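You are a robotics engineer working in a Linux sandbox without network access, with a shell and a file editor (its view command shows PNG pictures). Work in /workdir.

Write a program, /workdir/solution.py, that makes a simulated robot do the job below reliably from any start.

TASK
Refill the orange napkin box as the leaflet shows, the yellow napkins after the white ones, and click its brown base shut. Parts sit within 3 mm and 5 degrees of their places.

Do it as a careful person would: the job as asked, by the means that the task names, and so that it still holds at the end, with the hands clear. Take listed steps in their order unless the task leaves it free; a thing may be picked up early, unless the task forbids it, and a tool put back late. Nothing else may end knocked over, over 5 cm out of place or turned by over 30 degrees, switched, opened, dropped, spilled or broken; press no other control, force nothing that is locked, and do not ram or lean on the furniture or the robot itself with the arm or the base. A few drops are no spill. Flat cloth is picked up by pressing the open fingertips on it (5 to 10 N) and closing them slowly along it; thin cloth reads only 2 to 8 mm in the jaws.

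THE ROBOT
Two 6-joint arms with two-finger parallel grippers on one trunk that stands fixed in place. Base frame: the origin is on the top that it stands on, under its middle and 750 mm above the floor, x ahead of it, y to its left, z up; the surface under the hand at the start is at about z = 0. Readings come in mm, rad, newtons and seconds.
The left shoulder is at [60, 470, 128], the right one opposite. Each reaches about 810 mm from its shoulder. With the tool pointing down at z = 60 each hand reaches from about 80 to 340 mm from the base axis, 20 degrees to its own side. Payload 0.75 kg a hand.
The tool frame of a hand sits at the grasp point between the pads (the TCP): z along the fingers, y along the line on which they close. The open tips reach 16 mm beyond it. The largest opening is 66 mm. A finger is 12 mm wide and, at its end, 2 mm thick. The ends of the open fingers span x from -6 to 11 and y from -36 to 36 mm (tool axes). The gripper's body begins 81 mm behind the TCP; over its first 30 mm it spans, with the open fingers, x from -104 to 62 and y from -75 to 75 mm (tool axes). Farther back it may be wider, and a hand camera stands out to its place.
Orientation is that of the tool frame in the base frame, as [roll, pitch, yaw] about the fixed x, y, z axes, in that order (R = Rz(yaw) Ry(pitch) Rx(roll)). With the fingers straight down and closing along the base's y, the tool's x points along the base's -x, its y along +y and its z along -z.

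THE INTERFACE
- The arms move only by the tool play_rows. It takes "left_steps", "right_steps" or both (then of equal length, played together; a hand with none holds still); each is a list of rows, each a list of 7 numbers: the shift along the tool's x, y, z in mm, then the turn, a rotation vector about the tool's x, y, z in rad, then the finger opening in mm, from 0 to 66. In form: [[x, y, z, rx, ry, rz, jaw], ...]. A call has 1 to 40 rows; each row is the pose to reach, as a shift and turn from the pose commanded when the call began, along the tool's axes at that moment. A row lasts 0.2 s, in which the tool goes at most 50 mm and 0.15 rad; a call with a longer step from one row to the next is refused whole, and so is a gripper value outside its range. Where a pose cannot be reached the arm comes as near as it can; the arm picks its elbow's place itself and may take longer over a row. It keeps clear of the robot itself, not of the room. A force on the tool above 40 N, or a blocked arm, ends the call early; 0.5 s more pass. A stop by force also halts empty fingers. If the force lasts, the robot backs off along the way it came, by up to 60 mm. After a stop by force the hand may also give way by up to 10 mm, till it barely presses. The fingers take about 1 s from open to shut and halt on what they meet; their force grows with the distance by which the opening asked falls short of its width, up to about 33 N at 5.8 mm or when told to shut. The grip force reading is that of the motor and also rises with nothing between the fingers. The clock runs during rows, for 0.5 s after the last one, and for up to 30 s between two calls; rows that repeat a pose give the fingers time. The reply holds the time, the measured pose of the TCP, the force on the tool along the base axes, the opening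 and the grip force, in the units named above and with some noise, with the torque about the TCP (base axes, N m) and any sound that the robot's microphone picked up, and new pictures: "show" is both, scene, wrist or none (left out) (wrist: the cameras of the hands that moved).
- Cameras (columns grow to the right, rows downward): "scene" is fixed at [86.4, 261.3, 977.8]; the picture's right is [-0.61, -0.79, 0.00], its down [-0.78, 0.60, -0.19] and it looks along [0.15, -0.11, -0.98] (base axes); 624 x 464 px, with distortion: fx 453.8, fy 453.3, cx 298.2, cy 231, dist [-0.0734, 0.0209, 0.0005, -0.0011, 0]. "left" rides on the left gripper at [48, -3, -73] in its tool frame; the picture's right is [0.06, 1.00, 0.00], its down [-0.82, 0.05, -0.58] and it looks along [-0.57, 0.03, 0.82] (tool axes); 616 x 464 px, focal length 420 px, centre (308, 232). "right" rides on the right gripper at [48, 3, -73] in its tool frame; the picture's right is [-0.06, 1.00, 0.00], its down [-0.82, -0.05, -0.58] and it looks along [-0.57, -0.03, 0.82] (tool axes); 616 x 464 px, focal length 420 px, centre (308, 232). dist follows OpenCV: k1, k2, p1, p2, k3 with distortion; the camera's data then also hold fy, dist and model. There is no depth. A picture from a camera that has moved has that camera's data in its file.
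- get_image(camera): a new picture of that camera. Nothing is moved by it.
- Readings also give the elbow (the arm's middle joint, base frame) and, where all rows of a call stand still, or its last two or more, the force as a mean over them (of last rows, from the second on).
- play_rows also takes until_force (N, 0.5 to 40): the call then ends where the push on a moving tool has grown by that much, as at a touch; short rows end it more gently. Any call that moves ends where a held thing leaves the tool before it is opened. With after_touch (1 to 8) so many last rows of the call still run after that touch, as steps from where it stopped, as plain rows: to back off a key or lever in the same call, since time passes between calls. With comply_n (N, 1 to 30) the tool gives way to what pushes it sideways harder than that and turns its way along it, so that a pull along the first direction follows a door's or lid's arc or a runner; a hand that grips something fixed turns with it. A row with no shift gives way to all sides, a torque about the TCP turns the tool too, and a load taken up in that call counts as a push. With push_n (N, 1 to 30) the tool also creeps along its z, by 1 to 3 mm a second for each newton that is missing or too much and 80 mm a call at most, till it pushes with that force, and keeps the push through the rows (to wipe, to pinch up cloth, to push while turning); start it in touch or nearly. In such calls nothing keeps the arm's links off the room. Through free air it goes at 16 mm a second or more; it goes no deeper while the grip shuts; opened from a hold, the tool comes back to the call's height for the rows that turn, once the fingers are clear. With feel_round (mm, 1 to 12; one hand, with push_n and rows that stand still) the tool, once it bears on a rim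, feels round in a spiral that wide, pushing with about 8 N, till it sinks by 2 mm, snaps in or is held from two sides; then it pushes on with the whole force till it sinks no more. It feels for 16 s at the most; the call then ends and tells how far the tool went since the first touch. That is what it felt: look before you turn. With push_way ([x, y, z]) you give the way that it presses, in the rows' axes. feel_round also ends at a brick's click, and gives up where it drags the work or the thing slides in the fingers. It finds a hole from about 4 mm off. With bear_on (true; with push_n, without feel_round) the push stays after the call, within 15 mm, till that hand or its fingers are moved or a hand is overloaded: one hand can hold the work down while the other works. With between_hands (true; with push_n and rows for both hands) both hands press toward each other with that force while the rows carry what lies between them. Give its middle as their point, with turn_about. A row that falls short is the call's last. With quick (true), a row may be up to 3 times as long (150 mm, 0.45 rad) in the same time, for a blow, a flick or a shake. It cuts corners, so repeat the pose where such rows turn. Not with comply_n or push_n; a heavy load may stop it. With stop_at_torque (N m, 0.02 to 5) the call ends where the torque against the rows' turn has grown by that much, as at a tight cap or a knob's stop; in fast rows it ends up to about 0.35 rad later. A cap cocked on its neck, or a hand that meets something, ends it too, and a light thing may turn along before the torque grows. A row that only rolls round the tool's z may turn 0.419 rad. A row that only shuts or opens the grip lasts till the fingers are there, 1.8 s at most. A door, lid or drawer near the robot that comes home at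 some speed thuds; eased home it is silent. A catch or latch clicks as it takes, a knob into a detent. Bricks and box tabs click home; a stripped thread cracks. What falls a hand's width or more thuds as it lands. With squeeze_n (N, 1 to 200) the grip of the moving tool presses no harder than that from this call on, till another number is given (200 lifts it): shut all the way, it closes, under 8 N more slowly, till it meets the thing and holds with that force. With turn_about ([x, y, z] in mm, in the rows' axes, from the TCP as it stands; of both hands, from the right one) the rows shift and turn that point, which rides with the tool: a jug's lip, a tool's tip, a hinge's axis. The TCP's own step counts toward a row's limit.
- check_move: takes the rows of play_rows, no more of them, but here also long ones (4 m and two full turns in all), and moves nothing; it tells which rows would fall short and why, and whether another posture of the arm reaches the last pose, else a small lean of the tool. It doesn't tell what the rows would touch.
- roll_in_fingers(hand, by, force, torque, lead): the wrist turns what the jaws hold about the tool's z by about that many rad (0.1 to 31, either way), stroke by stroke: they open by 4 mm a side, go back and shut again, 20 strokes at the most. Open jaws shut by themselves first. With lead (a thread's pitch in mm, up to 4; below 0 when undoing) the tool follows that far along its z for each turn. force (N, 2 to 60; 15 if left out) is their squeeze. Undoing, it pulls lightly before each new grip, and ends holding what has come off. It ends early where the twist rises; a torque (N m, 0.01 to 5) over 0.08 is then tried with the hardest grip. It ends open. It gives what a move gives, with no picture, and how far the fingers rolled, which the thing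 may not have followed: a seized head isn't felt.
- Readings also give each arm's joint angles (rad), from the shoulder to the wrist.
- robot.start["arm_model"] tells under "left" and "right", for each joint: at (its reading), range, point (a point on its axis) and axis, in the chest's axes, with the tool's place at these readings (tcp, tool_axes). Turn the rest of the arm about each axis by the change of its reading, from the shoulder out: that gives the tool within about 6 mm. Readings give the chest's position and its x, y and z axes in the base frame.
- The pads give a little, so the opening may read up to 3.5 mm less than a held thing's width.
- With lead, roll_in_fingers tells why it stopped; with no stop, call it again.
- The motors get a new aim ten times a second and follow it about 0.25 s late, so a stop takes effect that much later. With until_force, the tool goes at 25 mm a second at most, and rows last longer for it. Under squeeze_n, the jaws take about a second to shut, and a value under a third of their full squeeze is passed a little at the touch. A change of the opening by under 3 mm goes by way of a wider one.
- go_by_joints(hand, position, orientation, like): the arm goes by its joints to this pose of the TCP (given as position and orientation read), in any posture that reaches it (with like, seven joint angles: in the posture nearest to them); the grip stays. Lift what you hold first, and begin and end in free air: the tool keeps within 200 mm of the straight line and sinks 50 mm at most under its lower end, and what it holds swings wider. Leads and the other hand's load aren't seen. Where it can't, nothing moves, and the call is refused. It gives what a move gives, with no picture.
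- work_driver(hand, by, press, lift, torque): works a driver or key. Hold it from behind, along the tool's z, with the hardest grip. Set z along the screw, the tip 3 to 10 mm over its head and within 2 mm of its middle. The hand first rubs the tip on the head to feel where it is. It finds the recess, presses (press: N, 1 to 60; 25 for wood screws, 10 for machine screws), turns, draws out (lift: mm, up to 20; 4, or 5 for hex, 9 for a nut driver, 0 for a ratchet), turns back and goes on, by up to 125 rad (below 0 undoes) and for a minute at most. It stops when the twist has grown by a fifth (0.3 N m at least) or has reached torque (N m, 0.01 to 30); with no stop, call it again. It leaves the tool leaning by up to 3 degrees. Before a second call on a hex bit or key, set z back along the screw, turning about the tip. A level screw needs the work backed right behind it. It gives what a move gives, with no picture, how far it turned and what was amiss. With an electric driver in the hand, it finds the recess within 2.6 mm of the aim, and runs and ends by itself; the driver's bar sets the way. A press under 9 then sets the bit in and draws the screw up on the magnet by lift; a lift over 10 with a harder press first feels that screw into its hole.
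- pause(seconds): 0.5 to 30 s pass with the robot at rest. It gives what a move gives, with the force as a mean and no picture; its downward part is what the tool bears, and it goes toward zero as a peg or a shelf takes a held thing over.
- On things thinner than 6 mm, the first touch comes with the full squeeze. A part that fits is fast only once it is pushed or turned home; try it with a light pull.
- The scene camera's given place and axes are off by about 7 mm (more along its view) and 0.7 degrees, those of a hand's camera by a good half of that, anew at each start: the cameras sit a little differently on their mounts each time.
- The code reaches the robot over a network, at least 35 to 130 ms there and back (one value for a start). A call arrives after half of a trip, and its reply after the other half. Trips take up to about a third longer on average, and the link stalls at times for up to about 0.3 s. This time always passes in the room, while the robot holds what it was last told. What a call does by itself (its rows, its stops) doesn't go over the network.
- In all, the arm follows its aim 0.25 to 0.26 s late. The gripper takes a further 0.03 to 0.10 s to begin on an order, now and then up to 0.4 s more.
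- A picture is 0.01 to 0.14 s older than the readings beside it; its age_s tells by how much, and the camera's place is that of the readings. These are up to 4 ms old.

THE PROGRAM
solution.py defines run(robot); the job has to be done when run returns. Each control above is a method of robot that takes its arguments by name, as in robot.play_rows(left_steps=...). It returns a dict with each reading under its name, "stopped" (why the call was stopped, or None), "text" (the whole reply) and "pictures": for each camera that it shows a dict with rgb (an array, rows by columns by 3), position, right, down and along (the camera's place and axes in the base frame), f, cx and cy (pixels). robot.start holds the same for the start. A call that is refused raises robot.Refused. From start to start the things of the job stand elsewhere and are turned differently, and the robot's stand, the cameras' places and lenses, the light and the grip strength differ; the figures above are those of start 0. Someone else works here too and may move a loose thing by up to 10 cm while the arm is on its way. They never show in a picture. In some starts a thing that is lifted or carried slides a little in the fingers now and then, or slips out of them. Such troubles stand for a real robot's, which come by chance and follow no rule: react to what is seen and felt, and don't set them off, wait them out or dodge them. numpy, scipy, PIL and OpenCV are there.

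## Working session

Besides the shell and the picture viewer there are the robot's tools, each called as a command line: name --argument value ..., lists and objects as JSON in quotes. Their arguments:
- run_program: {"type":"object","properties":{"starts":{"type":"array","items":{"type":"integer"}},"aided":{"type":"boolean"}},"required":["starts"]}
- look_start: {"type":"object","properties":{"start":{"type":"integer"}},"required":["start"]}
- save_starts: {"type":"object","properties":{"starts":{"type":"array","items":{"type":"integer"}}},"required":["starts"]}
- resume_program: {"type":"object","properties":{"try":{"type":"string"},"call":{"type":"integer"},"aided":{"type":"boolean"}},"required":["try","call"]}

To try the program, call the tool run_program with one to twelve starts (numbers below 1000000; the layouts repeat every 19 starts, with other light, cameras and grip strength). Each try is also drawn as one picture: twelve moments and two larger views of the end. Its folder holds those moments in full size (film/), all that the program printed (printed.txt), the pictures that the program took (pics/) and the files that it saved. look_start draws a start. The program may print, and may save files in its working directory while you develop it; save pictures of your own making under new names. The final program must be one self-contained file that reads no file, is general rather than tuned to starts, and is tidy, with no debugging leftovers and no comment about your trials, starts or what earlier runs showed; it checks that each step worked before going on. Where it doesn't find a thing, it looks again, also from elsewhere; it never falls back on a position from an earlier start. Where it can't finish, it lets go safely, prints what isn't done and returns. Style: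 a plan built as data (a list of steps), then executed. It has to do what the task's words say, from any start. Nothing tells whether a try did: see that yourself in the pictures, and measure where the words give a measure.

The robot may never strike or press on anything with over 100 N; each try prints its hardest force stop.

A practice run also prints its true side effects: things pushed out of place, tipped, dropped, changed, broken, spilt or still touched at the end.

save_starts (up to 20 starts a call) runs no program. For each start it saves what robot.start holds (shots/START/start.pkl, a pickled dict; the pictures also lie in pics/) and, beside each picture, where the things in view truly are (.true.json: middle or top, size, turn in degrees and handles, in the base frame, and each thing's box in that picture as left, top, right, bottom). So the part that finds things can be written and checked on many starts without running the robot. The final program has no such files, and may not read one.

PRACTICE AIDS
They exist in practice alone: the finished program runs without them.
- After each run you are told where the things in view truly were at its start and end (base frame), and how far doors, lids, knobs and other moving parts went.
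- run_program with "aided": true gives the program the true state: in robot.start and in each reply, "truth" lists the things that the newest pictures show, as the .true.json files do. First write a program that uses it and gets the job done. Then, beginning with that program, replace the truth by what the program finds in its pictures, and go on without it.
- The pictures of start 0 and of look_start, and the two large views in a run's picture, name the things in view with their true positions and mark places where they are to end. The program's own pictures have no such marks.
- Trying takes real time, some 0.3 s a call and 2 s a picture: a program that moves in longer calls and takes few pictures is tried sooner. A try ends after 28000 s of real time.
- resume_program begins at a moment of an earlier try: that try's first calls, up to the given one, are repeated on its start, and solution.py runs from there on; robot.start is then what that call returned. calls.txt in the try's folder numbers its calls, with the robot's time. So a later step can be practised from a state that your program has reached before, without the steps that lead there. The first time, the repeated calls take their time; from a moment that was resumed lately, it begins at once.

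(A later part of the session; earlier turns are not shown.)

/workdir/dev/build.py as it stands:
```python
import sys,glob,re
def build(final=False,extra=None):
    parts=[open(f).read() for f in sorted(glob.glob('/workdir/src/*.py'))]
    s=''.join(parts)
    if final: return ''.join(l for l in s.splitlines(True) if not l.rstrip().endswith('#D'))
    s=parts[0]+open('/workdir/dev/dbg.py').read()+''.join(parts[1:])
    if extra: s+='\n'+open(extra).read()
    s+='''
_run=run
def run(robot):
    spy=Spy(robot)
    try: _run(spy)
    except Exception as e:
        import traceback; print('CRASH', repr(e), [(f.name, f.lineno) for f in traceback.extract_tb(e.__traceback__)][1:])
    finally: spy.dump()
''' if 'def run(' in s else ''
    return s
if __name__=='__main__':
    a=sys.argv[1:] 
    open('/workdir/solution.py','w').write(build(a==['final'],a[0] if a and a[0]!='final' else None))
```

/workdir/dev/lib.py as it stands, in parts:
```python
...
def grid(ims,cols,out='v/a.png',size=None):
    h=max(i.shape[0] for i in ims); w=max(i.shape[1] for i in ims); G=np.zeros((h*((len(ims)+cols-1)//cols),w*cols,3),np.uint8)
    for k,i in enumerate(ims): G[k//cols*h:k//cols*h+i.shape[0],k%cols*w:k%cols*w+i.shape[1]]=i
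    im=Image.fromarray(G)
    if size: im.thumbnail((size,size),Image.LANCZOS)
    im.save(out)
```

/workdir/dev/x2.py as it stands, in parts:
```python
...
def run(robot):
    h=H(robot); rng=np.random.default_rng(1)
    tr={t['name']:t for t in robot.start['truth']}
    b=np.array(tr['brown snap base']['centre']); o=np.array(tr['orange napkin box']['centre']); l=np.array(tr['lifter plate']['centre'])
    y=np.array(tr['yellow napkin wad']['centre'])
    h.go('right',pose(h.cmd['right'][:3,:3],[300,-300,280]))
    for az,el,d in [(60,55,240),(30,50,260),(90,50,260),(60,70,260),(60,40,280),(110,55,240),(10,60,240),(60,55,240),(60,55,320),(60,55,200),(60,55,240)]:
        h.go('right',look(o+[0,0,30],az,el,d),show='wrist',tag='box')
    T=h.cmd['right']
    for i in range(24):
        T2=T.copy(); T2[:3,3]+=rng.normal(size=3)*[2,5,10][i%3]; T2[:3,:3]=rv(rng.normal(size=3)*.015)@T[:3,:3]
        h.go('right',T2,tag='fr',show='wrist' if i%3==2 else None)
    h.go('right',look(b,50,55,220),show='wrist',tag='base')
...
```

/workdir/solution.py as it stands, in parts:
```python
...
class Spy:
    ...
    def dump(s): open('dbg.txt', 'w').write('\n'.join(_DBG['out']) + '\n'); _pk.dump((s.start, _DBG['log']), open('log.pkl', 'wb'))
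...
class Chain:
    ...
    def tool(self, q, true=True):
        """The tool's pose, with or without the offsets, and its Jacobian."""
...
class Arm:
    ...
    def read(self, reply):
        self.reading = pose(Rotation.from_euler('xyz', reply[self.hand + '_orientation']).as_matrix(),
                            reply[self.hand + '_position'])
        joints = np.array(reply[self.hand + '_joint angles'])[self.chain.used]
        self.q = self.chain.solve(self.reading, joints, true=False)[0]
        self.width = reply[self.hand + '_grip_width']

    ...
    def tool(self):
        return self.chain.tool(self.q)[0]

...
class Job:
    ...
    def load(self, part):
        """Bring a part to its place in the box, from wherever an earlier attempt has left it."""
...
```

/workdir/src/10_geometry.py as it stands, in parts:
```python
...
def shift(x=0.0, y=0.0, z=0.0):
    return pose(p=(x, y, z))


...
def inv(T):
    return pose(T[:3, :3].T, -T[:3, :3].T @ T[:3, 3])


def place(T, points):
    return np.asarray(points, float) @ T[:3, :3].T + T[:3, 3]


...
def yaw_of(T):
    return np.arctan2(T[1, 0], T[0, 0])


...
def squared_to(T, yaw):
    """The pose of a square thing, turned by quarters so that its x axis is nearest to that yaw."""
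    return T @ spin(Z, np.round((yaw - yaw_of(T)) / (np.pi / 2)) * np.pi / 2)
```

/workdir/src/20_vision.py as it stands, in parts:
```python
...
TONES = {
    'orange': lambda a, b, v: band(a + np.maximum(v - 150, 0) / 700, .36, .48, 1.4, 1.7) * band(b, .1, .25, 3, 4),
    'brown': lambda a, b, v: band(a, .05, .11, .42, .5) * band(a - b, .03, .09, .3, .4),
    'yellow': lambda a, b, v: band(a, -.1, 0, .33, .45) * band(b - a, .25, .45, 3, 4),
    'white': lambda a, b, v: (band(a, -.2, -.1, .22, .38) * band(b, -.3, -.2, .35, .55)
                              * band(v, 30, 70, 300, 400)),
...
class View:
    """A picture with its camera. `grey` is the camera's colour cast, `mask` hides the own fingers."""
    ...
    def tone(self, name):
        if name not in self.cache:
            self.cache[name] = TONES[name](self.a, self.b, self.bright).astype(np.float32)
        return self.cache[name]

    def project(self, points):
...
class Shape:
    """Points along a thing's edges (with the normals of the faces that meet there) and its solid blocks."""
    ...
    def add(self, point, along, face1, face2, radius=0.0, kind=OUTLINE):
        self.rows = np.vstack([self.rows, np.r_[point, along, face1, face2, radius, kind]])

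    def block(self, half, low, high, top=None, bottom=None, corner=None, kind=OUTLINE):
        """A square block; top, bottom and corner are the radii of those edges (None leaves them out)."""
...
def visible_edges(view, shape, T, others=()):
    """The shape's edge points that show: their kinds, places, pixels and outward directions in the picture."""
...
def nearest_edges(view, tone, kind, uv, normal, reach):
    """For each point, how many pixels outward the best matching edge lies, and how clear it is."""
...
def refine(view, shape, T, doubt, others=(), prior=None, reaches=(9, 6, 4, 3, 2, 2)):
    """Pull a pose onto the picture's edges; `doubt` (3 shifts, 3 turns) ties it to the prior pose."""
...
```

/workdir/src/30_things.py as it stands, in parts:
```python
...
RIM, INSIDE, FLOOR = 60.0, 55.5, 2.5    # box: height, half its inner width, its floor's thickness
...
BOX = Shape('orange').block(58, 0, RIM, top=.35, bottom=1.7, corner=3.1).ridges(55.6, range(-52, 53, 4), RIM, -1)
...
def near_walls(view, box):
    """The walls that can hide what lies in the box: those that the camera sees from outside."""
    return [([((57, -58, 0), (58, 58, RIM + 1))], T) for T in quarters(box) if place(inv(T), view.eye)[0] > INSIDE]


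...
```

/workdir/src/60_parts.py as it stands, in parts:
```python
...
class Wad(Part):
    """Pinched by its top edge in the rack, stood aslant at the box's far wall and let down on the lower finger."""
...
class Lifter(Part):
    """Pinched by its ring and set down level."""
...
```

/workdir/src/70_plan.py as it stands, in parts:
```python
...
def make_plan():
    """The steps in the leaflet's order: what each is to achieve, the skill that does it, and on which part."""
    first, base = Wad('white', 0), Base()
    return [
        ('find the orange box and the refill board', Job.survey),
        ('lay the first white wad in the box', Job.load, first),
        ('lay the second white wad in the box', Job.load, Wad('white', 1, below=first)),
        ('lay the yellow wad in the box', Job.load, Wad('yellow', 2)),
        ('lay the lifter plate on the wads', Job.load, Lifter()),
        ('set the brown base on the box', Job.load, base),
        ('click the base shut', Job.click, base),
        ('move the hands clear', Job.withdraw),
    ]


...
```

```bash
cd /workdir && cat src/40_arm.py
```

```text
# ---------------------------------------------------------------- the arms

# Points on the outside of a hand, in the tool's frame: fingertips, rail, camera mounts and wrist.
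HAND = np.array([[4, y, 16] for y in (-35, 35)]
                + [[x, y, z] for x in (-35, 0, 35) for y in (-75, 0, 75) for z in (-81, -111)]
                + [[x, y, z] for x in (-104, 62) for y in (-25, 25) for z in (-81, -135)]
                + [[x, y, z] for x in (-35, 35) for y in (-35, 35) for z in (-170, -225)], float)

TIPS = shift(4.3, 0, 16.4)      # the middle between the fingertips

RUN_UP = np.array([8, 16, 16, 10, 10, 10]) / 1000           # turns after which the joints slide evenly
SOFTNESS = np.array([5, 3.5, 3.5, 15, 15, 15]) / 1000       # rad for each N m


def hand_blocks(width):
    """Blocks that enclose the hand at that opening, in the tool's frame."""
    blocks = [((-104, -75, -140), (62, 75, -81))]
    for x, out, low, high in (((-8, 16), 13, -10, 18), ((-22, 24), 31, -81, -10)):
        near, far = width / 2 - 2, width / 2 + out
        blocks += [((x[0], near, low), (x[1], far, high)), ((x[0], -far, low), (x[1], -near, high))]
    return blocks


class Chain:
    """An arm's six joints. `offsets` are the joints' reading errors, as far as they turn the tool."""

    def __init__(self, start, hand):
        model = start['arm_model'][hand]
        chest = pose(np.transpose(start['chest axes']), start['chest position'])
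        self.used = np.any(model['axis'], axis=1)
        self.zero = np.array(model['at'])[self.used]
        self.low, self.high = np.array(model['range'])[self.used].T
        self.axis = unit(np.array(model['axis'])[self.used] @ chest[:3, :3].T)
        self.point = place(chest, model['point'])[self.used]
        tip = chest @ pose(np.transpose(model['tool_axes']), model['tcp'])
        self.tip = pose(Rotation.from_matrix(tip[:3, :3]).as_matrix(), tip[:3, 3])
        self.offsets = np.zeros(6)

    def forward(self, q):
        """The tool's pose as it reads, and the joints' axes and places."""
        R, p, axis, point = np.eye(3), np.zeros(3), np.zeros((6, 3)), np.zeros((6, 3))
        for k, angle in enumerate(q - self.zero):
            axis[k], point[k] = R @ self.axis[k], R @ self.point[k] + p
            R = R @ turn(self.axis[k] * angle)
            p = point[k] - R @ self.point[k]
        return pose(R, p) @ self.tip, axis, point

    def tool(self, q, true=True):
        """The tool's pose, with or without the offsets, and its Jacobian."""
        T, axis, point = self.forward(q)
        sweep = np.cross(axis, T[:3, 3] - point)
        if true:
            turned, axis, _ = self.forward(q + self.offsets)
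            T[:3, :3] = turned[:3, :3]
        return T, np.hstack([sweep, axis]).T

    def solve(self, T, q, true=True, limited=True):
        """Joint angles near q that give the pose, and by how many mm they miss it."""
        scale, slack = np.repeat([1.0, 200.0], 3), np.repeat([-.03, -.03 if limited else 9], 3)
        for _ in range(30):
            reached, J = self.tool(q, true)
            miss = gap(T, reached) * scale
            if np.linalg.norm(miss) < .05:
                break
            J = J * scale[:, None]
            step = np.linalg.solve(J.T @ J + 16 * np.eye(6), J.T @ miss)
            q = np.clip(q + step / max(1, np.abs(step).max() / .5), self.low - slack, self.high + slack)
        return q, np.linalg.norm(miss)

    def posture(self, T):
        """Joint angles for a pose. The wrist is always bent the same way, so it never passes its straight posture."""
        wrist = T[:3, 3] - 200 * T[:3, 2] - self.point[1]
        q = np.array([np.arctan2(wrist[1], wrist[0]) * np.sign(self.axis[0, 2]), 0, 1.5, 0, .8, 0])
        q[5] = turn_of(self.forward(q)[0][:3, :3].T @ T[:3, :3])[2] * np.sign(self.axis[5] @ self.tip[:3, 2])
        q = self.solve(T, q, limited=False)[0]
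        if q[4] < 0:
            q = q * [1, 1, 1, 1, -1, 1] + np.array([0, 0, 0, 1, 0, 1]) * np.pi
        return self.solve(T, np.clip((q + np.pi) % (2 * np.pi) - np.pi, self.low, self.high))[0]

    def levers(self, q):
        """The lever of the hand's weight about each joint, in units of 100 mm."""
        T, axis, point = self.forward(q)
        return np.cross(axis, place(T, (-10, 0, -100)) - point)[:, 2] / 100


class Drag:
    """How far each joint's command must lead it: sag under the hand's weight, and friction. Learnt on the way."""

    def __init__(self, chain):
        self.chain = chain
        self.terms = np.array([[0, 0, 3, 0], [8, 6.5, 5, 2.6], [-7, 0, 2, 1.2],
                               [0, 7, 1.5, 2], [0, 10, 3, 0], [0, 0, 2.5, 0]]) / 1000
        self.doubt = np.array([np.diag(np.square(np.array(d) / 1000)) for d in (
            [1, 0, 1, 0], [4, 1.5, 3, .7], [4, 1, 2, .5], [2, 3, 1, 1], [2, 3, 1, 1], [2, 0, 1, 0])])

    def factors(self, q, way):
        lever = self.chain.levers(q)
        return np.column_stack([np.ones(6), lever, way, way * np.abs(lever)])

    def lead(self, q, way=np.zeros(6)):
        return (self.terms * self.factors(q, way)).sum(1)

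    def learn(self, q, lead, way):
        for k in np.flatnonzero(way):
            P, H = self.doubt[k], self.factors(q, way)[k]
            surprise = lead[k] - H @ self.terms[k]
            if abs(surprise) < .04:
                P[0, 0] += 1e-6
                gain = P @ H / (H @ P @ H + 1.5e-6)
                self.terms[k] += gain * surprise
                P -= np.outer(gain, H @ P)


class Arm:
    """One arm with its hand and camera. It drives each joint past its friction to make it arrive."""

    def __init__(self, robot, hand):
        self.robot, self.hand, self.chain = robot, hand, Chain(robot.start, hand)
        self.jaw, self.heard, self.partner = 66.0, '', None
        self.offset_doubt = np.diag(np.square(np.array([1, 1, 1, 3, 2, 3]) * DEG))
        self.drag = Drag(self.chain)
        self.read(robot.start)
        self.command = self.reading
        self.fit_camera(robot.start['pictures'][hand])

    def take(self, reply):
        """Note the reply to a move. The resting arm creeps, so its readings are renewed too."""
        self.reply = reply
        self.heard += ' '.join(line for line in reply['text'].splitlines() if line.startswith('heard'))
        self.read(reply)
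        self.partner.read(reply)

    def read(self, reply):
        self.reading = pose(Rotation.from_euler('xyz', reply[self.hand + '_orientation']).as_matrix(),
                            reply[self.hand + '_position'])
        joints = np.array(reply[self.hand + '_joint angles'])[self.chain.used]
        self.q = self.chain.solve(self.reading, joints, true=False)[0]
        self.width = reply[self.hand + '_grip_width']

    @property
    def tool(self):
        return self.chain.tool(self.q)[0]

    def body(self, q, load=()):
        """Points on the hand, on what it carries (tool frame) and along the forearm."""
        T, _, joints = self.chain.forward(q)
        return np.vstack([place(T, np.vstack([HAND, *load])), np.linspace(joints[2], joints[4], 6)])

    def fit_camera(self, picture):
        """Find where the camera sits on the hand from the outline of the open fingers."""
        view = View(picture)
        view.pose = inv(self.reading) @ view.pose
        fit = locate(view, finger_outlines(view.eye), [shift(x, 0, z) for x in (-6, 0, 6) for z in range(-15, 16, 3)],
                     40, [5, 5, 5, .003, .003, .003], tries=16)
        dbg(self.hand, 'fingers', fit.share, d6(gap(fit.T, np.eye(4))))  #D
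        view.pose = self.mount = inv(fit.T) @ view.pose if fit.share > .3 else view.pose
        self.grey, self.mask = view.grey, finger_mask(view)

    def view(self):
        view = View(self.robot.get_image(camera=self.hand)['pictures'][self.hand], self.grey)
        view.pose, view.mask = self.tool @ self.mount, self.mask
        return view

    def learn_turn(self, seen, true, doubt):
        """A thing was seen at one pose and truly stands turned like the other: correct the joint offsets."""
        in_tool, J = inv(self.tool) @ seen, self.chain.tool(self.q)[1][3:]
        P = self.offset_doubt + np.eye(6) * (.2 * DEG) ** 2
        gain = P @ J.T @ np.linalg.inv(J @ P @ J.T + np.diag(np.square(doubt)))
        self.chain.offsets = self.chain.offsets + gain @ gap(true, seen)[3:]
        self.offset_doubt = P - gain @ J @ P
        return self.tool @ in_tool

    def play(self, poses, jaws):
        """Send commanded poses as rows."""
        for first in range(0, len(poses), 40):
            steps = [inv(self.command) @ T for T in poses[first:first + 40]]
            rows = [np.r_[S[:3, 3], turn_of(S[:3, :3]), jaw].tolist() for S, jaw in zip(steps, jaws[first:])]
            self.take(self.robot.play_rows(**{self.hand + '_steps': rows}))
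            self.command, self.jaw = poses[first + len(rows) - 1], rows[-1][6]
            self.check()

    def check(self):
        if self.reply['stopped']:
            self.command = self.reading
            self.drag.doubt[:, 0, 0] += 1e-4
            raise Trouble(f'the {self.hand} arm was stopped: {self.reply["stopped"]}')

    def follow(self, path, jaw=None, pace=1.0, free=True):
        """Run along a list of joint angles, then leave the motors at the middle of their friction."""
        knots = np.array([self.q] + list(path))
        tips = [self.chain.forward(q)[0] for q in knots]
        spans = [gap(B, A) for A, B in zip(tips, tips[1:])]
        cost = np.cumsum([0] + [max(np.linalg.norm(d[:3]) / 26, np.linalg.norm(d[3:]) / .08,
                                    np.abs(dq).max() / .15, .8) for d, dq in zip(spans, np.diff(knots, axis=0))])
        rows = cost[-1] / pace
        ramp = min(3.0, max(rows, 1.0))
        times = np.linspace(0, 1, int(np.ceil(rows + ramp)) * 2 + 1)[1::2]
        speed = np.minimum(np.minimum(times, 1 - times) * len(times) / ramp, 1)
        joints = np.array([np.interp(np.cumsum(speed) / speed.sum() * cost[-1], cost, k) for k in knots.T]).T
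        ways, way, turned, run = [], np.zeros(6), self.q, self.q
        for q in joints:
            moved = np.abs(q - turned) > .0008
            run = np.where(moved & (np.sign(q - turned) != way), turned, run)
            way, turned = np.where(moved, np.sign(q - turned), way), np.where(moved, q, turned)
            ways.append(way)
        sent = [q + self.drag.lead(q, way) for q, way in zip(joints, ways[1:] + ways[-1:])]
        poses = []
        for q in sent + sent[-1:] * 2 + [joints[-1] + self.drag.lead(joints[-1])]:
            poses += between(poses[-1] if poses else self.command, self.chain.forward(q)[0], 48, .14)
        jaws = np.interp(range(1, len(poses) + 1), [0, len(sent)], [self.jaw, self.jaw if jaw is None else jaw])
        self.play(poses, jaws)
        if np.linalg.norm(gap(self.reading, tips[-1])[:3]) > 25:
            raise Trouble(f'the {self.hand} arm fell short')
        if free:
            self.drag.learn(self.q, sent[-1] - self.q, way * (np.abs(joints[-1] - run) > .7 * RUN_UP))

    def line(self, *targets):
        """Joint angles along straight lines through these poses."""
        path, q, at = [], self.q, self.tool
        for target in targets:
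            for T in between(at, target, 15, .06):
                q, miss = self.chain.solve(T, q)
                if miss > 6:
                    raise Trouble(f'the {self.hand} arm cannot reach {T[:3, 3].round()}')
                path.append(q)
            at = target
        return path

    def move(self, *targets, **options):
        self.follow(self.line(*targets), **options)
        dbg('  moved', self.hand, d6(gap(self.tool, targets[-1])))  #D

    def settle(self, T, within=np.inf, jaw=None):
        """Arrive at a pose in free air as exactly as the joints allow: each takes a short run-up from above."""
        for _ in range(3):
            path = self.line(T)
            down = np.linalg.lstsq(self.chain.tool(path[-1])[1], [0, 0, -1, 0, 0, 0], rcond=1e-5)[0]
            run_up = RUN_UP * np.where(down < -2e-4, -1, 1)
            self.follow(path[:-2] + [path[-1] - run_up, path[-1] - run_up, path[-1]], jaw)
            dbg('  settled', self.hand, d6(gap(self.tool, T)))  #D
            if np.linalg.norm(gap(self.tool, T)[:3]) < within:
                return

    def swing(self, q, splits=2):
        """Go to a posture by the joints, in free air."""
        sent, like = q + self.drag.lead(q, np.sign(q - self.q) * (np.abs(q - self.q) > .01)), np.zeros(7)
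        T, like[self.chain.used] = self.chain.forward(sent)[0], sent
        try:
            self.take(self.robot.go_by_joints(
                hand=self.hand, position=T[:3, 3].tolist(), like=like.tolist(),
                orientation=Rotation.from_matrix(T[:3, :3]).as_euler('xyz').tolist()))
        except self.robot.Refused as refusal:
            dbg('  refused', refusal)  #D
            if not splits:
                raise Trouble(f'the {self.hand} arm finds no way: {refusal}')
            self.swing((self.q + q) / 2, splits - 1)
            return self.swing(q, splits - 1)
        self.command = T
        dbg('  swing', self.hand, (self.q / DEG).round(), (self.q - q) * 1000, self.reply['time_s'])  #D
        self.check()

    def rest(self):
        """Command the pose in which the arm stands. A slip that stopped the last call may stop this one too."""
        try:
            self.swing(self.q)
        except Trouble:
            self.swing(self.q)

    def wind_up(self):
        """How far the soft joints are wound up for each newton with which the fingertips lean straight down."""
        T, J = self.chain.tool(self.q)
        return SOFTNESS * (J.T @ np.r_[-Z, np.cross(T[:3, :3] @ TIPS[:3, 3], -Z)]) / 1000

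    def press(self, force):
        """Lean the fingertips straight down on what they touch, with that many newtons."""
        target = self.chain.forward(self.q + self.drag.lead(self.q) + force * self.wind_up())[0]
        poses = between(self.command, target, 4, .02) + [target] * 2
        self.play(poses, [self.jaw] * len(poses))

    def grip(self, jaw):
        self.play([self.command] * 2, [jaw] * 2)


def between(A, B, step, angle):
    """Evenly spaced poses from A (left out) to B."""
    d = gap(B, A)
    count = int(max(np.linalg.norm(d[:3]) / step, np.linalg.norm(d[3:]) / angle)) + 1
    return [nudged(A, d * k / count) for k in range(1, count + 1)]
```

```bash
cd /workdir && ls runs/028_start414/fit_* | tr '\n' ' '; cat dev/state.py dev/rl.py 2>/dev/null | head -60
```

```text
runs/028_start414/fit_001_c000.jpg runs/028_start414/fit_002_c000.jpg runs/028_start414/fit_003_c000.jpg runs/028_start414/fit_004_c000.jpg runs/028_start414/fit_005_c005.jpg runs/028_start414/fit_006_c008.jpg runs/028_start414/fit_007_c011.jpg runs/028_start414/fit_008_c014.jpg runs/028_start414/fit_009_c017.jpg runs/028_start414/fit_010_c025.jpg runs/028_start414/fit_011_c027.jpg runs/028_start414/fit_012_c029.jpg runs/028_start414/fit_013_c032.jpg runs/028_start414/fit_014_c037.jpg runs/028_start414/fit_015_c047.jpg runs/028_start414/fit_016_c051.jpg runs/028_start414/fit_017_c054.jpg runs/028_start414/fit_018_c057.jpg runs/028_start414/fit_019_c064.jpg runs/028_start414/fit_020_c066.jpg runs/028_start414/fit_021_c068.jpg runs/028_start414/fit_022_c073.jpg runs/028_start414/fit_023_c083.jpg runs/028_start414/fit_024_c090.jpg runs/028_start414/fit_025_c098.jpg runs/028_start414/fit_026_c102.jpg runs/028_start414/fit_027_c105.jpg runs/028_start414/fit_028_c108.jpg runs/028_start414/fit_029_c116.jpg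 runs/028_start414/fit_030_c118.jpg runs/028_start414/fit_031_c120.jpg runs/028_start414/fit_032_c125.jpg runs/028_start414/fit_033_c135.jpg runs/028_start414/fit_034_c139.jpg runs/028_start414/fit_035_c142.jpg runs/028_start414/fit_036_c145.jpg runs/028_start414/fit_037_c153.jpg runs/028_start414/fit_038_c155.jpg runs/028_start414/fit_039_c157.jpg runs/028_start414/fit_040_c160.jpg runs/028_start414/fit_041_c164.jpg runs/028_start414/fit_042_c169.jpg runs/028_start414/fit_043_c172.jpg runs/028_start414/fit_044_c175.jpg runs/028_start414/fit_045_c183.jpg runs/028_start414/fit_046_c185.jpg runs/028_start414/fit_047_c187.jpg runs/028_start414/fit_048_c189.jpg runs/028_start414/fit_049_c191.jpg runs/028_start414/fit_050_c193.jpg runs/028_start414/fit_051_c199.jpg runs/028_start414/fit_052_c210.jpg # state.py RUN CALL extra.py : replay a run offline up to that call, embed the job's state and build with extra.py
import sys,glob,pickle,zlib,base64,os,types
sys.path.insert(0,'/workdir/dev')
from build import build
run,N,extra=sys.argv[1],int(sys.argv[2]),sys.argv[3]
d=glob.glob('/workdir/runs/'+run+'*')[0]; f=f'{d}/state_{N}.pkl'
if not os.path.exists(f):
    start,log=pickle.load(open(d+'/log.pkl','rb'))
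    class Stop(BaseException): pass
    class Replay:
        class Refused(Exception): pass
        def __init__(s): s.start=start; s.i=0
        def __getattr__(s,name):
            def g(**k):
                if s.i>=N: raise Stop
                if log[s.i][0]!=name: raise s.Refused('replayed')
                s.i+=1; return log[s.i-1][2]
            return g
    g={'__name__':'sol'}; exec(compile(open(d+'/solution.py').read(),'sol','exec'),g); g['_DBG']['on']=False
    try: g['_run'](Replay())
    except Stop:
        tb=sys.exc_info()[2]; job=None
        while tb:
            job=job or tb.tb_frame.f_locals.get('job'); tb=tb.tb_next
    memo={}
    def flat(o):
        if type(o).__name__ in g and hasattr(o,'__dict__'):
            if id(o) not in memo:
                memo[id(o)]={'__cls':type(o).__name__}
                memo[id(o)].update({k:flat(v) for k,v in o.__dict__.items() if k not in('robot','reply')})
            return memo[id(o)]
        return o
    pickle.dump(flat(job),open(f,'wb'))
blob=base64.b64encode(zlib.compress(open(f,'rb').read())).decode()
open('/tmp/extra.py','w').write(f'''
def restore(robot):
    import zlib, base64
    memo = {{}}
    def make(d):
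        if isinstance(d, dict) and '__cls' in d:
            if id(d) not in memo:
                o = memo[id(d)] = object.__new__(globals()[d['__cls']])
                o.__dict__.update({{k: make(v) for k, v in d.items() if k != '__cls'}}); o.robot = robot; o.reply = robot.start
            return memo[id(d)]
        return d
    return make(_pk.loads(zlib.decompress(base64.b64decode({blob!r}))))
'''+open(extra).read())
open('/workdir/solution.py','w').write(build(False,'/tmp/extra.py'))
exec(open('/workdir/dev/lib.py').read())
def recs(*runs):
    for p in runs:
        for f in sorted(glob.glob('/workdir/runs/'+p+'*/rec.pkl')):
            for r in pickle.load(open(f,'rb')):
                r['run']=f.split('/')[-2]; yield r
def rview(r):
    v=View(r['pic'],r['grey']); v.pose=r['cam']; v.mask=r['mask']; return v
def rtruth(r):
    T=r['truth'] or []
    b=[t for t in T if t['name']=='orange napkin box']
    if not b: return []
```

View /workdir/runs/028_start414/fit_025_c098.jpg

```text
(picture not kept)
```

```bash
cd /workdir && cat > dev/grab.py <<'EOF'
# grab.py RUNS : replay runs offline and keep every measure() picture with its camera and poses
import sys,glob,pickle,os,numpy as np
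from multiprocessing import Pool
def one(d):
    f=d+'/meas.pkl'
    if os.path.exists(f): return
    start,log=pickle.load(open(d+'/log.pkl','rb'))
    class Stop(BaseException): pass
    class Replay:
        class Refused(Exception): pass
        def __init__(s): s.start=start; s.i=0
        def __getattr__(s,name):
            def g(**k):
                if s.i>=len(log): raise Stop
                if log[s.i][0]!=name: raise s.Refused('replayed')
                s.i+=1; return log[s.i-1][2]
            return g
    g={'__name__':'sol'}; exec(compile(open(d+'/solution.py').read(),'sol','exec'),g); g['_DBG']['on']=False
    out=[]; R=Replay(); old=g['Job'].measure
    def measure(job,part):
        before=job.box; seen=old(job,part); r=log[R.i-1][2]
        out.append(dict(run=d.split('/')[-1],call=R.i,pic=r['pictures']['right'],cam=job.right.tool@job.right.mount,mask=job.right.mask,grey=job.right.grey,
                        before=before,box=job.box,seen=seen,name=part.name,floor=part.floor,truth=r.get('truth')))
        return seen
    g['Job'].measure=measure
    try: g['_run'](R)
    except Stop: pass
    pickle.dump(out,open(f,'wb')); print(d,len(out),R.i,len(log),flush=True)
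if __name__=='__main__':
    os.chdir('/tmp')
    with Pool(2,maxtasksperchild=1) as p: p.map(one,[d for q in sys.argv[1:] for d in sorted(glob.glob('/workdir/runs/'+q+'*'))],1)
EOF
export OMP_NUM_THREADS=1 OPENBLAS_NUM_THREADS=1; time timeout 570 python3 dev/grab.py 028 027 026 024
```

```text
The box is refilled and its base is shut.
/workdir/runs/028_start406 7 179 179
The box is refilled and its base is shut.
/workdir/runs/028_start407 9 227 227
The box is refilled and its base is shut.
/workdir/runs/028_start409 13 236 236
The box is refilled and its base is shut.
/workdir/runs/028_start410 11 213 213
The box is refilled and its base is shut.
/workdir/runs/028_start412 9 216 216
The box is refilled and its base is shut.
/workdir/runs/028_start414 11 214 214
The box is refilled and its base is shut.
/workdir/runs/028_start415 11 235 235
The box is refilled and its base is shut.
/workdir/runs/028_start416 9 194 194
The box is refilled and its base is shut.
/workdir/runs/028_start418 9 203 203
The box is refilled and its base is shut.
/workdir/runs/028_start419 11 222 222
set the brown base on the box: replayed
set the brown base on the box: the left arm finds no way: replayed
set the brown base on the box: the right arm finds no way: replayed
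set the brown base on the box: the right arm finds no way: replayed
could not clear the hands: the right arm finds no way: replayed
Not done: set the brown base on the box; click the base shut; move the hands clear
/workdir/runs/028_start420 6 157 192
lay the second white wad in the box: the white wad does not lie flat in the middle of the box
The box is refilled and its base is shut.
/workdir/runs/028_start421 18 286 286
The box is refilled and its base is shut.
/workdir/runs/027_start304 10 222 222
The box is refilled and its base is shut.
/workdir/runs/027_start399 11 224 224
The box is refilled and its base is shut.
/workdir/runs/027_start400 8 198 198
set the brown base on the box: replayed
set the brown base on the box: the left arm finds no way: replayed
set the brown base on the box: the right arm finds no way: replayed
set the brown base on the box: the right arm finds no way: replayed
could not clear the hands: the right arm finds no way: replayed
Not done: set the brown base on the box; click the base shut; move the hands clear
/workdir/runs/027_start401 6 154 187
The box is refilled and its base is shut.
/workdir/runs/027_start402 7 182 182
The box is refilled and its base is shut.
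/workdir/runs/027_start403 10 206 206
set the brown base on the box: replayed
set the brown base on the box: the left arm finds no way: replayed
set the brown base on the box: the right arm finds no way: replayed
set the brown base on the box: the right arm finds no way: replayed
could not clear the hands: the right arm finds no way: replayed
Not done: set the brown base on the box; click the base shut; move the hands clear
/workdir/runs/027_start404 8 172 205
set the brown base on the box: replayed
set the brown base on the box: the left arm finds no way: replayed
set the brown base on the box: the right arm finds no way: replayed
set the brown base on the box: the right arm finds no way: replayed
could not clear the hands: the right arm finds no way: replayed
Not done: set the brown base on the box; click the base shut; move the hands clear
/workdir/runs/027_start405 6 167 200
The box is refilled and its base is shut.
/workdir/runs/027_start408 7 183 183
The box is refilled and its base is shut.
/workdir/runs/027_start411 9 197 197
lay the lifter plate on the wads: the left arm was stopped: stopped in row 13 (left hand): the held thing left the tool; the commanded pose is now the measured one
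The box is refilled and its base is shut.
/workdir/runs/027_start413 10 260 260
The box is refilled and its base is shut.
/workdir/runs/027_start417 9 205 205
The box is refilled and its base is shut.
/workdir/runs/026_start301 7 191 191
The box is refilled and its base is shut.
/workdir/runs/026_start302 15 266 266
set the brown base on the box: replayed
set the brown base on the box: the left arm finds no way: replayed
set the brown base on the box: the right arm finds no way: replayed
set the brown base on the box: the right arm finds no way: replayed
could not clear the hands: the right arm finds no way: replayed
Not done: set the brown base on the box; click the base shut; move the hands clear
/workdir/runs/024_start41 6 160 194
lay the lifter plate on the wads: the left arm was stopped: stopped in row 12 (left hand): the held thing left the tool; the commanded pose is now the measured one
set the brown base on the box: the fingers missed the brown base
The box is refilled and its base is shut.
/workdir/runs/026_start304 11 270 270
The box is refilled and its base is shut.
/workdir/runs/024_start48 10 215 215
The box is refilled and its base is shut.
/workdir/runs/024_start49 9 197 197
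The box is refilled and its base is shut.
/workdir/runs/024_start50 10 205 205
real	5m19.714s
user	10m4.304s
sys	0m18.230s
```

```bash
cd /workdir && cat > dev/mb.py <<'EOF'
exec(open('/workdir/dev/lib.py').read())
np.set_printoptions(precision=2,suppress=True,linewidth=200)
def data(*runs):
    for q in runs:
        for f in sorted(glob.glob('/workdir/runs/'+q+'*/meas.pkl')):
            for r in pickle.load(open(f,'rb')):
                if r['seen'] is None or not r['truth']: continue
                b=[t for t in r['truth'] if t['name']=='orange napkin box']
                key={'white wad':'white napkin','yellow wad':'yellow napkin','lifter plate':'lifter','brown base':'brown'}[r['name']]
                if key=='brown' or not b: continue
                b=b[0]; zz=r['floor']+(7 if 'wad' in r['name'] else 6.5)
                ts=[t for t in r['truth'] if key in t['name'] and 'centre' in t and abs(t['centre'][2]-zz)<2 and np.hypot(*np.subtract(t['centre'],b['centre'])[:2])<10]
                if not ts: continue
                r['true']=(np.r_[np.subtract(ts[0]['centre'],b['centre'])[:2],0]@r['box'][:3,:3])[:2]
                yield r
def mview(r):
    v=View(r['pic'],r['grey']); v.pose=r['cam']; v.mask=r['mask']; return v
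PARTS={}
def part_of(r):
    k=r['name'],r['floor']
    if k not in PARTS: PARTS[k]=Lifter() if 'lifter' in k[0] else Wad(k[0].split()[0],int(round((k[1]-FLOOR)/14)))
    return PARTS[k]
def swell(view,shape,T,doubt,others,prior,kinds=(0,1)):
    kind,points,uv,normal=visible_edges(view,shape,T,others)
    offset,score=nearest_edges(view,shape.tone,kind,uv,normal,3); clear=np.clip((score-.15)/.35,0,1)
    return kind,points,uv,normal,offset,clear
if __name__=='__main__':
    import collections; A=collections.defaultdict(list)
    for r in data('024','026','027','028'):
        if 'wad' not in r['name']: continue
        v=mview(r); p=part_of(r); T=r['box']@r['seen']
        kind,points,uv,normal,offset,clear=swell(v,p.shape,T,None,near_walls(v,r['box']),None)
        L=place(inv(T),points); side=(np.abs(L[:,1])>51)&(clear>.3)
        sw=(np.median(offset[side&(L[:,1]>0)])+np.median(offset[side&(L[:,1]<0)]))/2
        kind,points,uv,normal,offset,clear=swell(v,BOX,r['box'],None,[(p.shape.solids,T)],None)
        e=place(inv(r['box']),v.eye)
        A[r['run'],r['name'][0]].append([*(r['seen'][:2,3]-r['true']),sw,r['seen'][2,3]-r['floor'],np.median(offset[(kind==0)&(clear>.3)]),(clear[kind==3]>.3).mean(),np.degrees(np.arctan2(e[2]-60,np.hypot(*e[:2]))),np.degrees(np.arctan2(e[1],e[0])),r['seen'][0,3]])
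    for k,v in A.items():
        if k[1]=='w': print(k[0],len(v),np.mean(v,0)[:-1],'first x %.1f'%v[0][-1])
    for c in 'wy':
        M=np.array([np.mean(v,0) for k,v in A.items() if k[1]==c]); print(c,np.corrcoef(M.T)[0],M.mean(0),M.std(0))
EOF
python3 dev/mb.py
```

```text
024_start41 3 [ 0.02  0.39 -0.01  0.01  0.07  0.7  36.27 -1.45] first x -2.7
024_start48 5 [-1.26  0.16  0.04  0.05  0.11  0.73 35.58 -0.86] first x -4.0
024_start49 4 [-0.49 -0.16 -0.01  0.    0.07  0.67 35.93 -1.45] first x -2.6
024_start50 4 [-0.12 -0.01 -0.04 -0.03  0.06  0.6  36.1  -0.5 ] first x -2.6
026_start301 3 [ 0.21  0.04 -0.08 -0.07  0.04  0.6  36.25 -1.23] first x -2.4
026_start302 8 [-0.25  0.17 -0.05 -0.04  0.05  0.59 36.85  0.12] first x -3.2
026_start304 4 [-0.23 -0.2  -0.07 -0.06  0.04  0.62 35.88 -0.23] first x -2.4
027_start304 4 [ 0.04 -0.22 -0.07 -0.06  0.04  0.63 35.64 -0.85] first x -3.2
027_start399 4 [-0.06 -0.11 -0.05 -0.04  0.05  0.66 35.79 -1.37] first x -1.7
027_start400 4 [-0.29  0.11 -0.08 -0.06  0.02  0.59 35.01 -1.13] first x -2.7
027_start401 4 [ 0.24  0.32 -0.02  0.01  0.05  0.78 36.41 14.78] first x -2.6
027_start402 3 [ 0.28  0.5  -0.05 -0.04  0.03  0.63 36.69 -0.58] first x -2.2
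027_start403 5 [-0.24  0.26 -0.04 -0.03  0.05  0.62 36.32 -0.3 ] first x -2.5
027_start404 4 [ 0.25  0.2  -0.    0.01  0.06  0.67 35.66 -0.52] first x -2.3
027_start405 3 [ 0.34  0.04  0.05  0.01  0.09  0.64 37.37 -2.49] first x -2.5
027_start408 3 [ 0.38  0.05 -0.    0.    0.07  0.66 36.32 -0.31] first x -3.0
027_start411 3 [-0.26 -0.21 -0.03 -0.02  0.06  0.59 36.24 -1.01] first x -3.3
027_start413 4 [-0.16  0.08 -0.06 -0.07  0.03  0.66 36.11 -1.85] first x -2.3
027_start417 4 [-0.1  -0.06 -0.05 -0.04  0.04  0.52 36.32 -1.9 ] first x -2.7
028_start406 3 [-0.31  0.09 -0.11 -0.07  0.06  0.69 36.84 -0.77] first x -2.4
028_start407 3 [-0.08 -0.35 -0.08 -0.07  0.03  0.57 36.77 -0.26] first x -2.6
028_start409 7 [-1.81 -0.25  0.2   0.16  0.14  0.67 35.82 -0.08] first x -4.1
028_start410 4 [-0.22  0.78  0.02  0.01  0.05  0.53 36.78 -1.16] first x -3.1
028_start412 4 [-0.23  0.17 -0.06 -0.04  0.06  0.6  37.05 -0.97] first x -3.1
028_start414 6 [-1.18  0.18  0.08  0.11  0.09  0.63 35.76 -0.69] first x -4.5
028_start415 4 [-0.57  0.04 -0.09 -0.08  0.05  0.66 35.93  0.04] first x -2.1
028_start416 5 [-0.32 -0.   -0.08 -0.06  0.05  0.6  36.64 -0.51] first x -2.8
028_start418 3 [ 0.17  0.36 -0.07 -0.05  0.02  0.6  35.84 -0.81] first x -3.0
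028_start419 5 [ 0.15  0.12 -0.08 -0.07  0.05  0.66 35.95 -0.69] first x -2.9
028_start420 4 [ 0.27  0.4  -0.09 -0.05  0.02  0.49 35.74 -0.77] first x -2.7
028_start421 14 [ 0.01  0.12 -0.05 -0.04  0.05  0.74 42.5   8.88] first x -2.4
w [ 1.    0.26 -0.62 -0.63 -0.67 -0.15  0.18  0.13  0.35] [-0.19  0.1  -0.03 -0.02  0.06  0.63 36.4  -0.03 -1.84] [0.48 0.24 0.06 0.05 0.03 0.06 1.22 3.26 0.54]
y [ 1.   -0.14 -0.63 -0.58 -0.61 -0.19  0.02  0.    0.13] [ 0.01 -0.01 -0.01 -0.01  0.12  0.99 36.85 -0.16 -1.21] [0.58 0.4  0.08 0.09 0.06 0.02 0.53 3.77 0.81]
```

```bash
cd /workdir && cat > /tmp/t.py <<'EOF'
__name__='x'
exec(open('/workdir/dev/mb.py').read())
ims=[];seen=set()
for r in data('024_start48','028_start409','028_start414','028_start415','028_start419','027_start405'):
    if r['run'] in seen or r['floor']<10: continue
    seen.add(r['run']); v=mview(r); c=v.project(place(r['box'],[[0,0,35]]))[0].astype(int)
    im=v.raw[max(c[1]-110,0):c[1]+110,c[0]-130:c[0]+130]; im=cv2.resize(im,None,fx=2,fy=2,interpolation=cv2.INTER_CUBIC).copy()
    cv2.putText(im,r['run'],(5,20),0,.6,(0,255,0),2); ims.append(im); print(r['run'],r['pic']['f'],r['pic'].get('dist'))
grid(ims,3)
EOF
python3 /tmp/t.py
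```

```text
024_start48 420.1 None
028_start409 420.1 None
028_start414 420.1 None
028_start415 420.1 None
028_start419 420.1 None
027_start405 420.1 None
```

View /workdir/v/a.png

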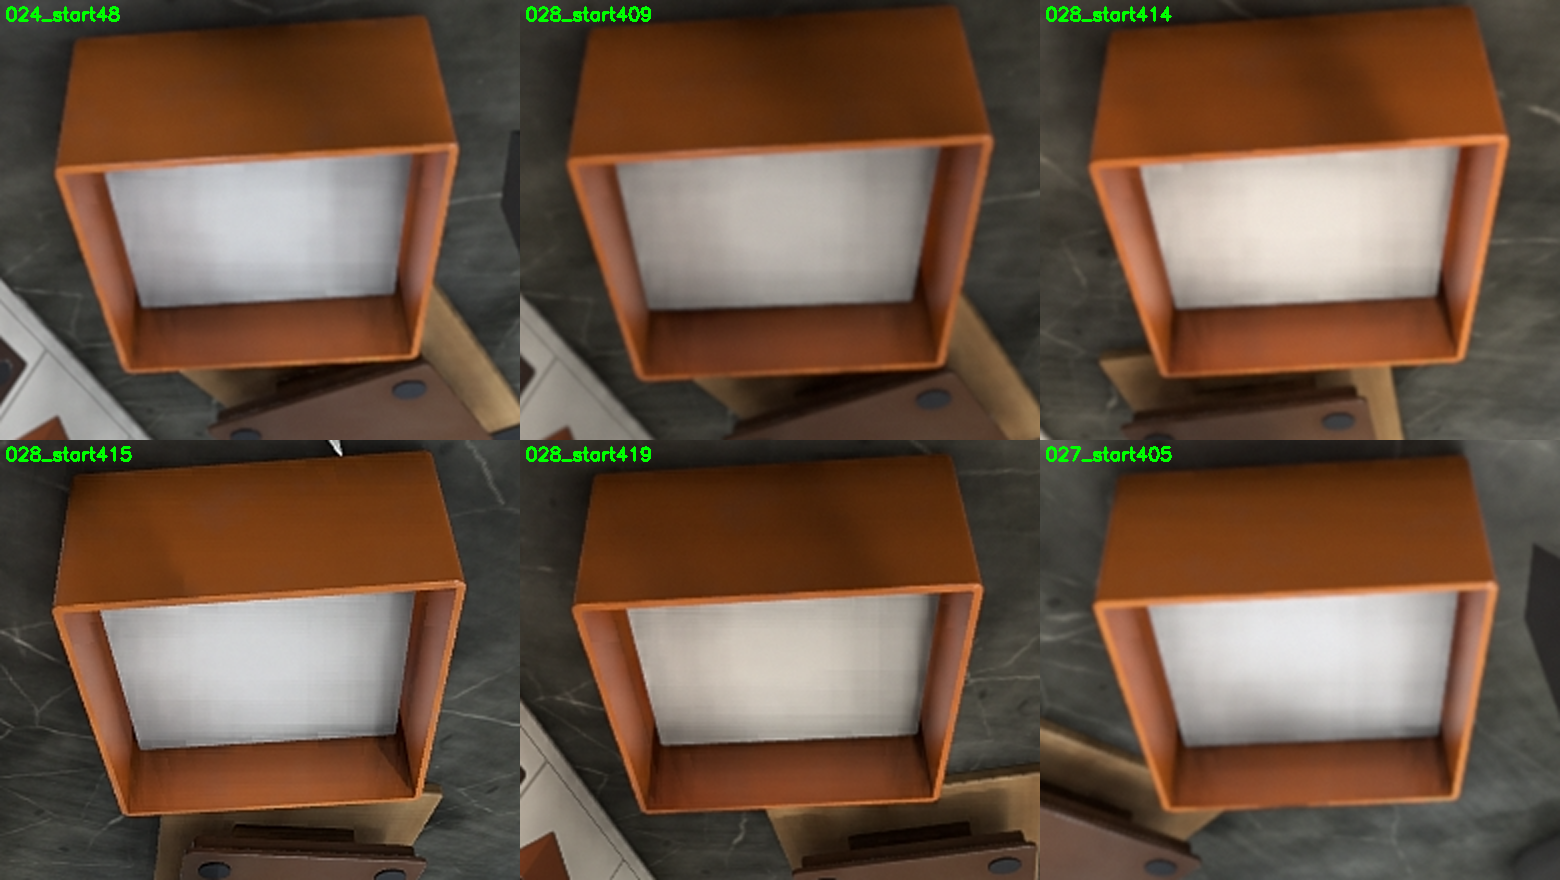

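```bash
cd /workdir && cat > dev/mb2.py <<'EOF'
__name__='x'
exec(open('/workdir/dev/mb.py').read())
import collections,copy
D=list(data('024','026','027','028'))
cnt=collections.Counter(); E=[]
for r in D:
    k=r['run'],r['name'][0]; cnt[k]+=1
    if cnt[k]<=6: E.append(r)
def report(name,f,kinds='wyl'):
    A=collections.defaultdict(list); F=[]; first=set()
    for r in E:
        if r['name'][0] not in kinds: continue
        s=f(r); A[r['run'],r['name'][0]].append(s[:2,3]-r['true'])
        if r['floor']<5 and r['run'] not in first: first.add(r['run']); F.append(s[0,3])
    out=name+' '
    for c in kinds:
        M=np.array([np.mean(v,0) for k,v in A.items() if k[1]==c]); out+=f'| {c} mean {M.mean(0)} sd {M.std(0)} max {np.abs(M[:,0]).max():.1f} '
    print(out,'| first %.2f sd %.2f'%(np.mean(F),np.std(F)),[round(np.mean(A[k,'w'],0)[0],1) for k in('024_start48','028_start409','028_start414')],flush=True)
    return A
def remeasure(r,v,boxshape=BOX,bd=[15,15,2,.01,.01,.1],play=None):
    p=part_of(r); T=r['box']@r['seen']; home=shift(z=p.floor)
    box=refine(v,boxshape,r['box'],bd,[(p.shape.solids,T)],reaches=(3,2,2,2)).T
    fit=refine(v,p.shape,T,play or p.play,near_walls(v,box),squared_to(box@home,yaw_of(T)),(3,2,2,2))
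    return inv(box)@fit.T
def gview(r,g,sigma=.7):
    v=mview(r); [v.tone(t) for t in TONES]
    raw=r['pic']['rgb'].astype(np.float32)
    v.rgb=cv2.GaussianBlur(128*(raw/128)**g,(0,0),sigma); return v
EOF
cat > /tmp/t.py <<'EOF'
exec(open('/workdir/dev/mb2.py').read())
report('as is',lambda r:r['seen'])
report('again',lambda r:remeasure(r,mview(r)))
report('g1.5',lambda r:remeasure(r,gview(r,1.5)))
report('g2.2',lambda r:remeasure(r,gview(r,2.2)))
B2=Shape('orange').block(58, 0, RIM, top=.35, bottom=1.7, corner=3.1)
report('noridge',lambda r:remeasure(r,mview(r),B2))
report('free box',lambda r:remeasure(r,mview(r),BOX,[15,15,15,.1,.1,.1]))
report('tight z',lambda r:remeasure(r,mview(r),play=[5,5,.03,.002,.002,.1]))
EOF
export OMP_NUM_THREADS=1 OPENBLAS_NUM_THREADS=1; time python3 /tmp/t.py
```

```text
as is | w mean [-0.17  0.1 ] sd [0.48 0.23] max 1.7 | y mean [ 0.01 -0.01] sd [0.58 0.4 ] max 1.6 | l mean [ 0.22 -0.2 ] sd [0.46 0.35] max 1.2  | first -2.79 sd 0.58 [np.float64(-1.3), np.float64(-1.7), np.float64(-1.2)]
again | w mean [-0.18  0.1 ] sd [0.53 0.23] max 1.9 | y mean [ 0.03 -0.01] sd [0.61 0.4 ] max 1.7 | l mean [ 0.21 -0.21] sd [0.47 0.35] max 1.2  | first -2.79 sd 0.61 [np.float64(-1.3), np.float64(-1.9), np.float64(-1.5)]
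g1.5 | w mean [-0.08  0.13] sd [0.51 0.24] max 1.7 | y mean [0.13 0.02] sd [0.59 0.4 ] max 1.5 | l mean [ 0.29 -0.14] sd [0.47 0.33] max 1.1  | first -2.69 sd 0.60 [np.float64(-1.2), np.float64(-1.7), np.float64(-1.4)]
g2.2 | w mean [0.04 0.17] sd [0.51 0.24] max 1.4 | y mean [0.25 0.04] sd [0.56 0.4 ] max 1.7 | l mean [ 0.39 -0.09] sd [0.45 0.32] max 1.1  | first -2.56 sd 0.60 [np.float64(-1.1), np.float64(-1.4), np.float64(-1.3)]
noridge | w mean [0.15 0.12] sd [0.27 0.23] max 0.8 | y mean [ 0.37 -0.  ] sd [0.38 0.4 ] max 1.5 | l mean [ 0.53 -0.26] sd [0.56 0.38] max 1.4  | first -2.47 sd 0.38 [np.float64(-0.2), np.float64(-0.1), np.float64(-0.2)]
free box | w mean [-0.2  0.1] sd [0.53 0.23] max 1.8 | y mean [ 0.02 -0.01] sd [0.61 0.4 ] max 1.7 | l mean [ 0.21 -0.21] sd [0.47 0.35] max 1.2  | first -2.81 sd 0.61 [np.float64(-1.3), np.float64(-1.8), np.float64(-1.6)]
tight z | w mean [-0.14  0.09] sd [0.62 0.24] max 2.3 | y mean [ 0.04 -0.01] sd [0.79 0.39] max 2.2 | l mean [ 0.31 -0.17] sd [0.68 0.36] max 1.4  | first -2.73 sd 0.69 [np.float64(-1.5), np.float64(-2.3), np.float64(-1.8)]
real	0m38.741s
user	0m32.207s
sys	0m6.503s
```

```bash
cd /workdir && cat > /tmp/t.py <<'EOF'
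exec(open('/workdir/dev/mb2.py').read())
def B(top=.35,bottom=1.7,corner=3.1): return Shape('orange').block(58, 0, RIM, top=top, bottom=bottom, corner=corner)
for top in (.35,.7):
  for bd in ([15,15,2,.01,.01,.1],[1,1,1,.01,.01,.1]):
    b=B(top); report(f'top {top} {bd[0]}',lambda r:remeasure(r,mview(r),b,bd))
b=B(.35,1.0); report('bottom 1',lambda r:remeasure(r,mview(r),b))
b=B(.35,2.4); report('bottom 2.4',lambda r:remeasure(r,mview(r),b))
b=B(.1); report('top .1',lambda r:remeasure(r,mview(r),b))
b=B(); A=report('play z .6',lambda r:remeasure(r,mview(r),b,play=[5,5,.6,.01,.01,.1]))
A=report('base',lambda r:remeasure(r,mview(r),b))
for k,v in A.items():
    if abs(np.mean(v,0)[0])>.85: print(k,np.array(v)[:,0])
EOF
export OMP_NUM_THREADS=1 OPENBLAS_NUM_THREADS=1; time python3 /tmp/t.py
```

```text
top 0.35 15 | w mean [0.15 0.12] sd [0.27 0.23] max 0.8 | y mean [ 0.37 -0.  ] sd [0.38 0.4 ] max 1.5 | l mean [ 0.53 -0.26] sd [0.56 0.38] max 1.4  | first -2.47 sd 0.38 [np.float64(-0.2), np.float64(-0.1), np.float64(-0.2)]
top 0.35 1 | w mean [0.15 0.12] sd [0.27 0.23] max 0.8 | y mean [ 0.38 -0.  ] sd [0.38 0.4 ] max 1.5 | l mean [ 0.51 -0.26] sd [0.55 0.38] max 1.3  | first -2.47 sd 0.38 [np.float64(-0.2), np.float64(-0.1), np.float64(-0.2)]
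top 0.7 15 | w mean [0.25 0.12] sd [0.27 0.24] max 0.8 | y mean [ 0.44 -0.01] sd [0.47 0.41] max 1.6 | l mean [ 0.67 -0.28] sd [0.58 0.39] max 1.5  | first -2.37 sd 0.37 [np.float64(-0.1), np.float64(0.0), np.float64(-0.1)]
top 0.7 1 | w mean [0.26 0.12] sd [0.27 0.24] max 0.9 | y mean [ 0.45 -0.01] sd [0.47 0.41] max 1.7 | l mean [ 0.62 -0.27] sd [0.57 0.39] max 1.5  | first -2.35 sd 0.38 [np.float64(-0.1), np.float64(-0.0), np.float64(-0.1)]
bottom 1 | w mean [0.24 0.12] sd [0.27 0.23] max 0.9 | y mean [0.5 0. ] sd [0.37 0.41] max 1.6 | l mean [ 0.86 -0.26] sd [0.55 0.38] max 1.7  | first -2.41 sd 0.38 [np.float64(-0.1), np.float64(0.0), np.float64(-0.1)]
bottom 2.4 | w mean [0.07 0.12] sd [0.27 0.24] max 0.6 | y mean [ 0.25 -0.  ] sd [0.39 0.39] max 1.4 | l mean [ 0.23 -0.26] sd [0.56 0.37] max 1.5  | first -2.54 sd 0.38 [np.float64(-0.3), np.float64(-0.2), np.float64(-0.3)]
top .1 | w mean [0.09 0.12] sd [0.27 0.23] max 0.7 | y mean [0.3 0. ] sd [0.37 0.4 ] max 1.4 | l mean [ 0.45 -0.25] sd [0.54 0.37] max 1.3  | first -2.54 sd 0.38 [np.float64(-0.3), np.float64(-0.1), np.float64(-0.2)]
play z .6 | w mean [0.02 0.12] sd [0.29 0.23] max 0.8 | y mean [0.15 0.  ] sd [0.38 0.4 ] max 1.2 | l mean [ 0.11 -0.22] sd [0.51 0.37] max 1.7  | first -2.62 sd 0.38 [np.float64(-0.4), np.float64(-0.2), np.float64(-0.3)]
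base | w mean [0.15 0.12] sd [0.27 0.23] max 0.8 | y mean [ 0.37 -0.  ] sd [0.38 0.4 ] max 1.5 | l mean [ 0.53 -0.26] sd [0.56 0.38] max 1.4  | first -2.47 sd 0.38 [np.float64(-0.2), np.float64(-0.1), np.float64(-0.2)]
('024_start48', 'l') [1.34]
('024_start49', 'l') [0.88]
('026_start304', 'l') [1.37]
('027_start399', 'l') [0.85 0.91 0.92 0.85]
('027_start400', 'l') [1.06]
('027_start403', 'l') [0.98]
('027_start404', 'y') [0.83 1.04]
('027_start405', 'l') [-1.2]
('028_start414', 'l') [1.29]
('028_start415', 'l') [0.5  1.24]
('028_start418', 'l') [0.98 1.6 ]
('028_start420', 'y') [1.48]
real	0m50.213s
user	0m43.468s
sys	0m6.726s
```

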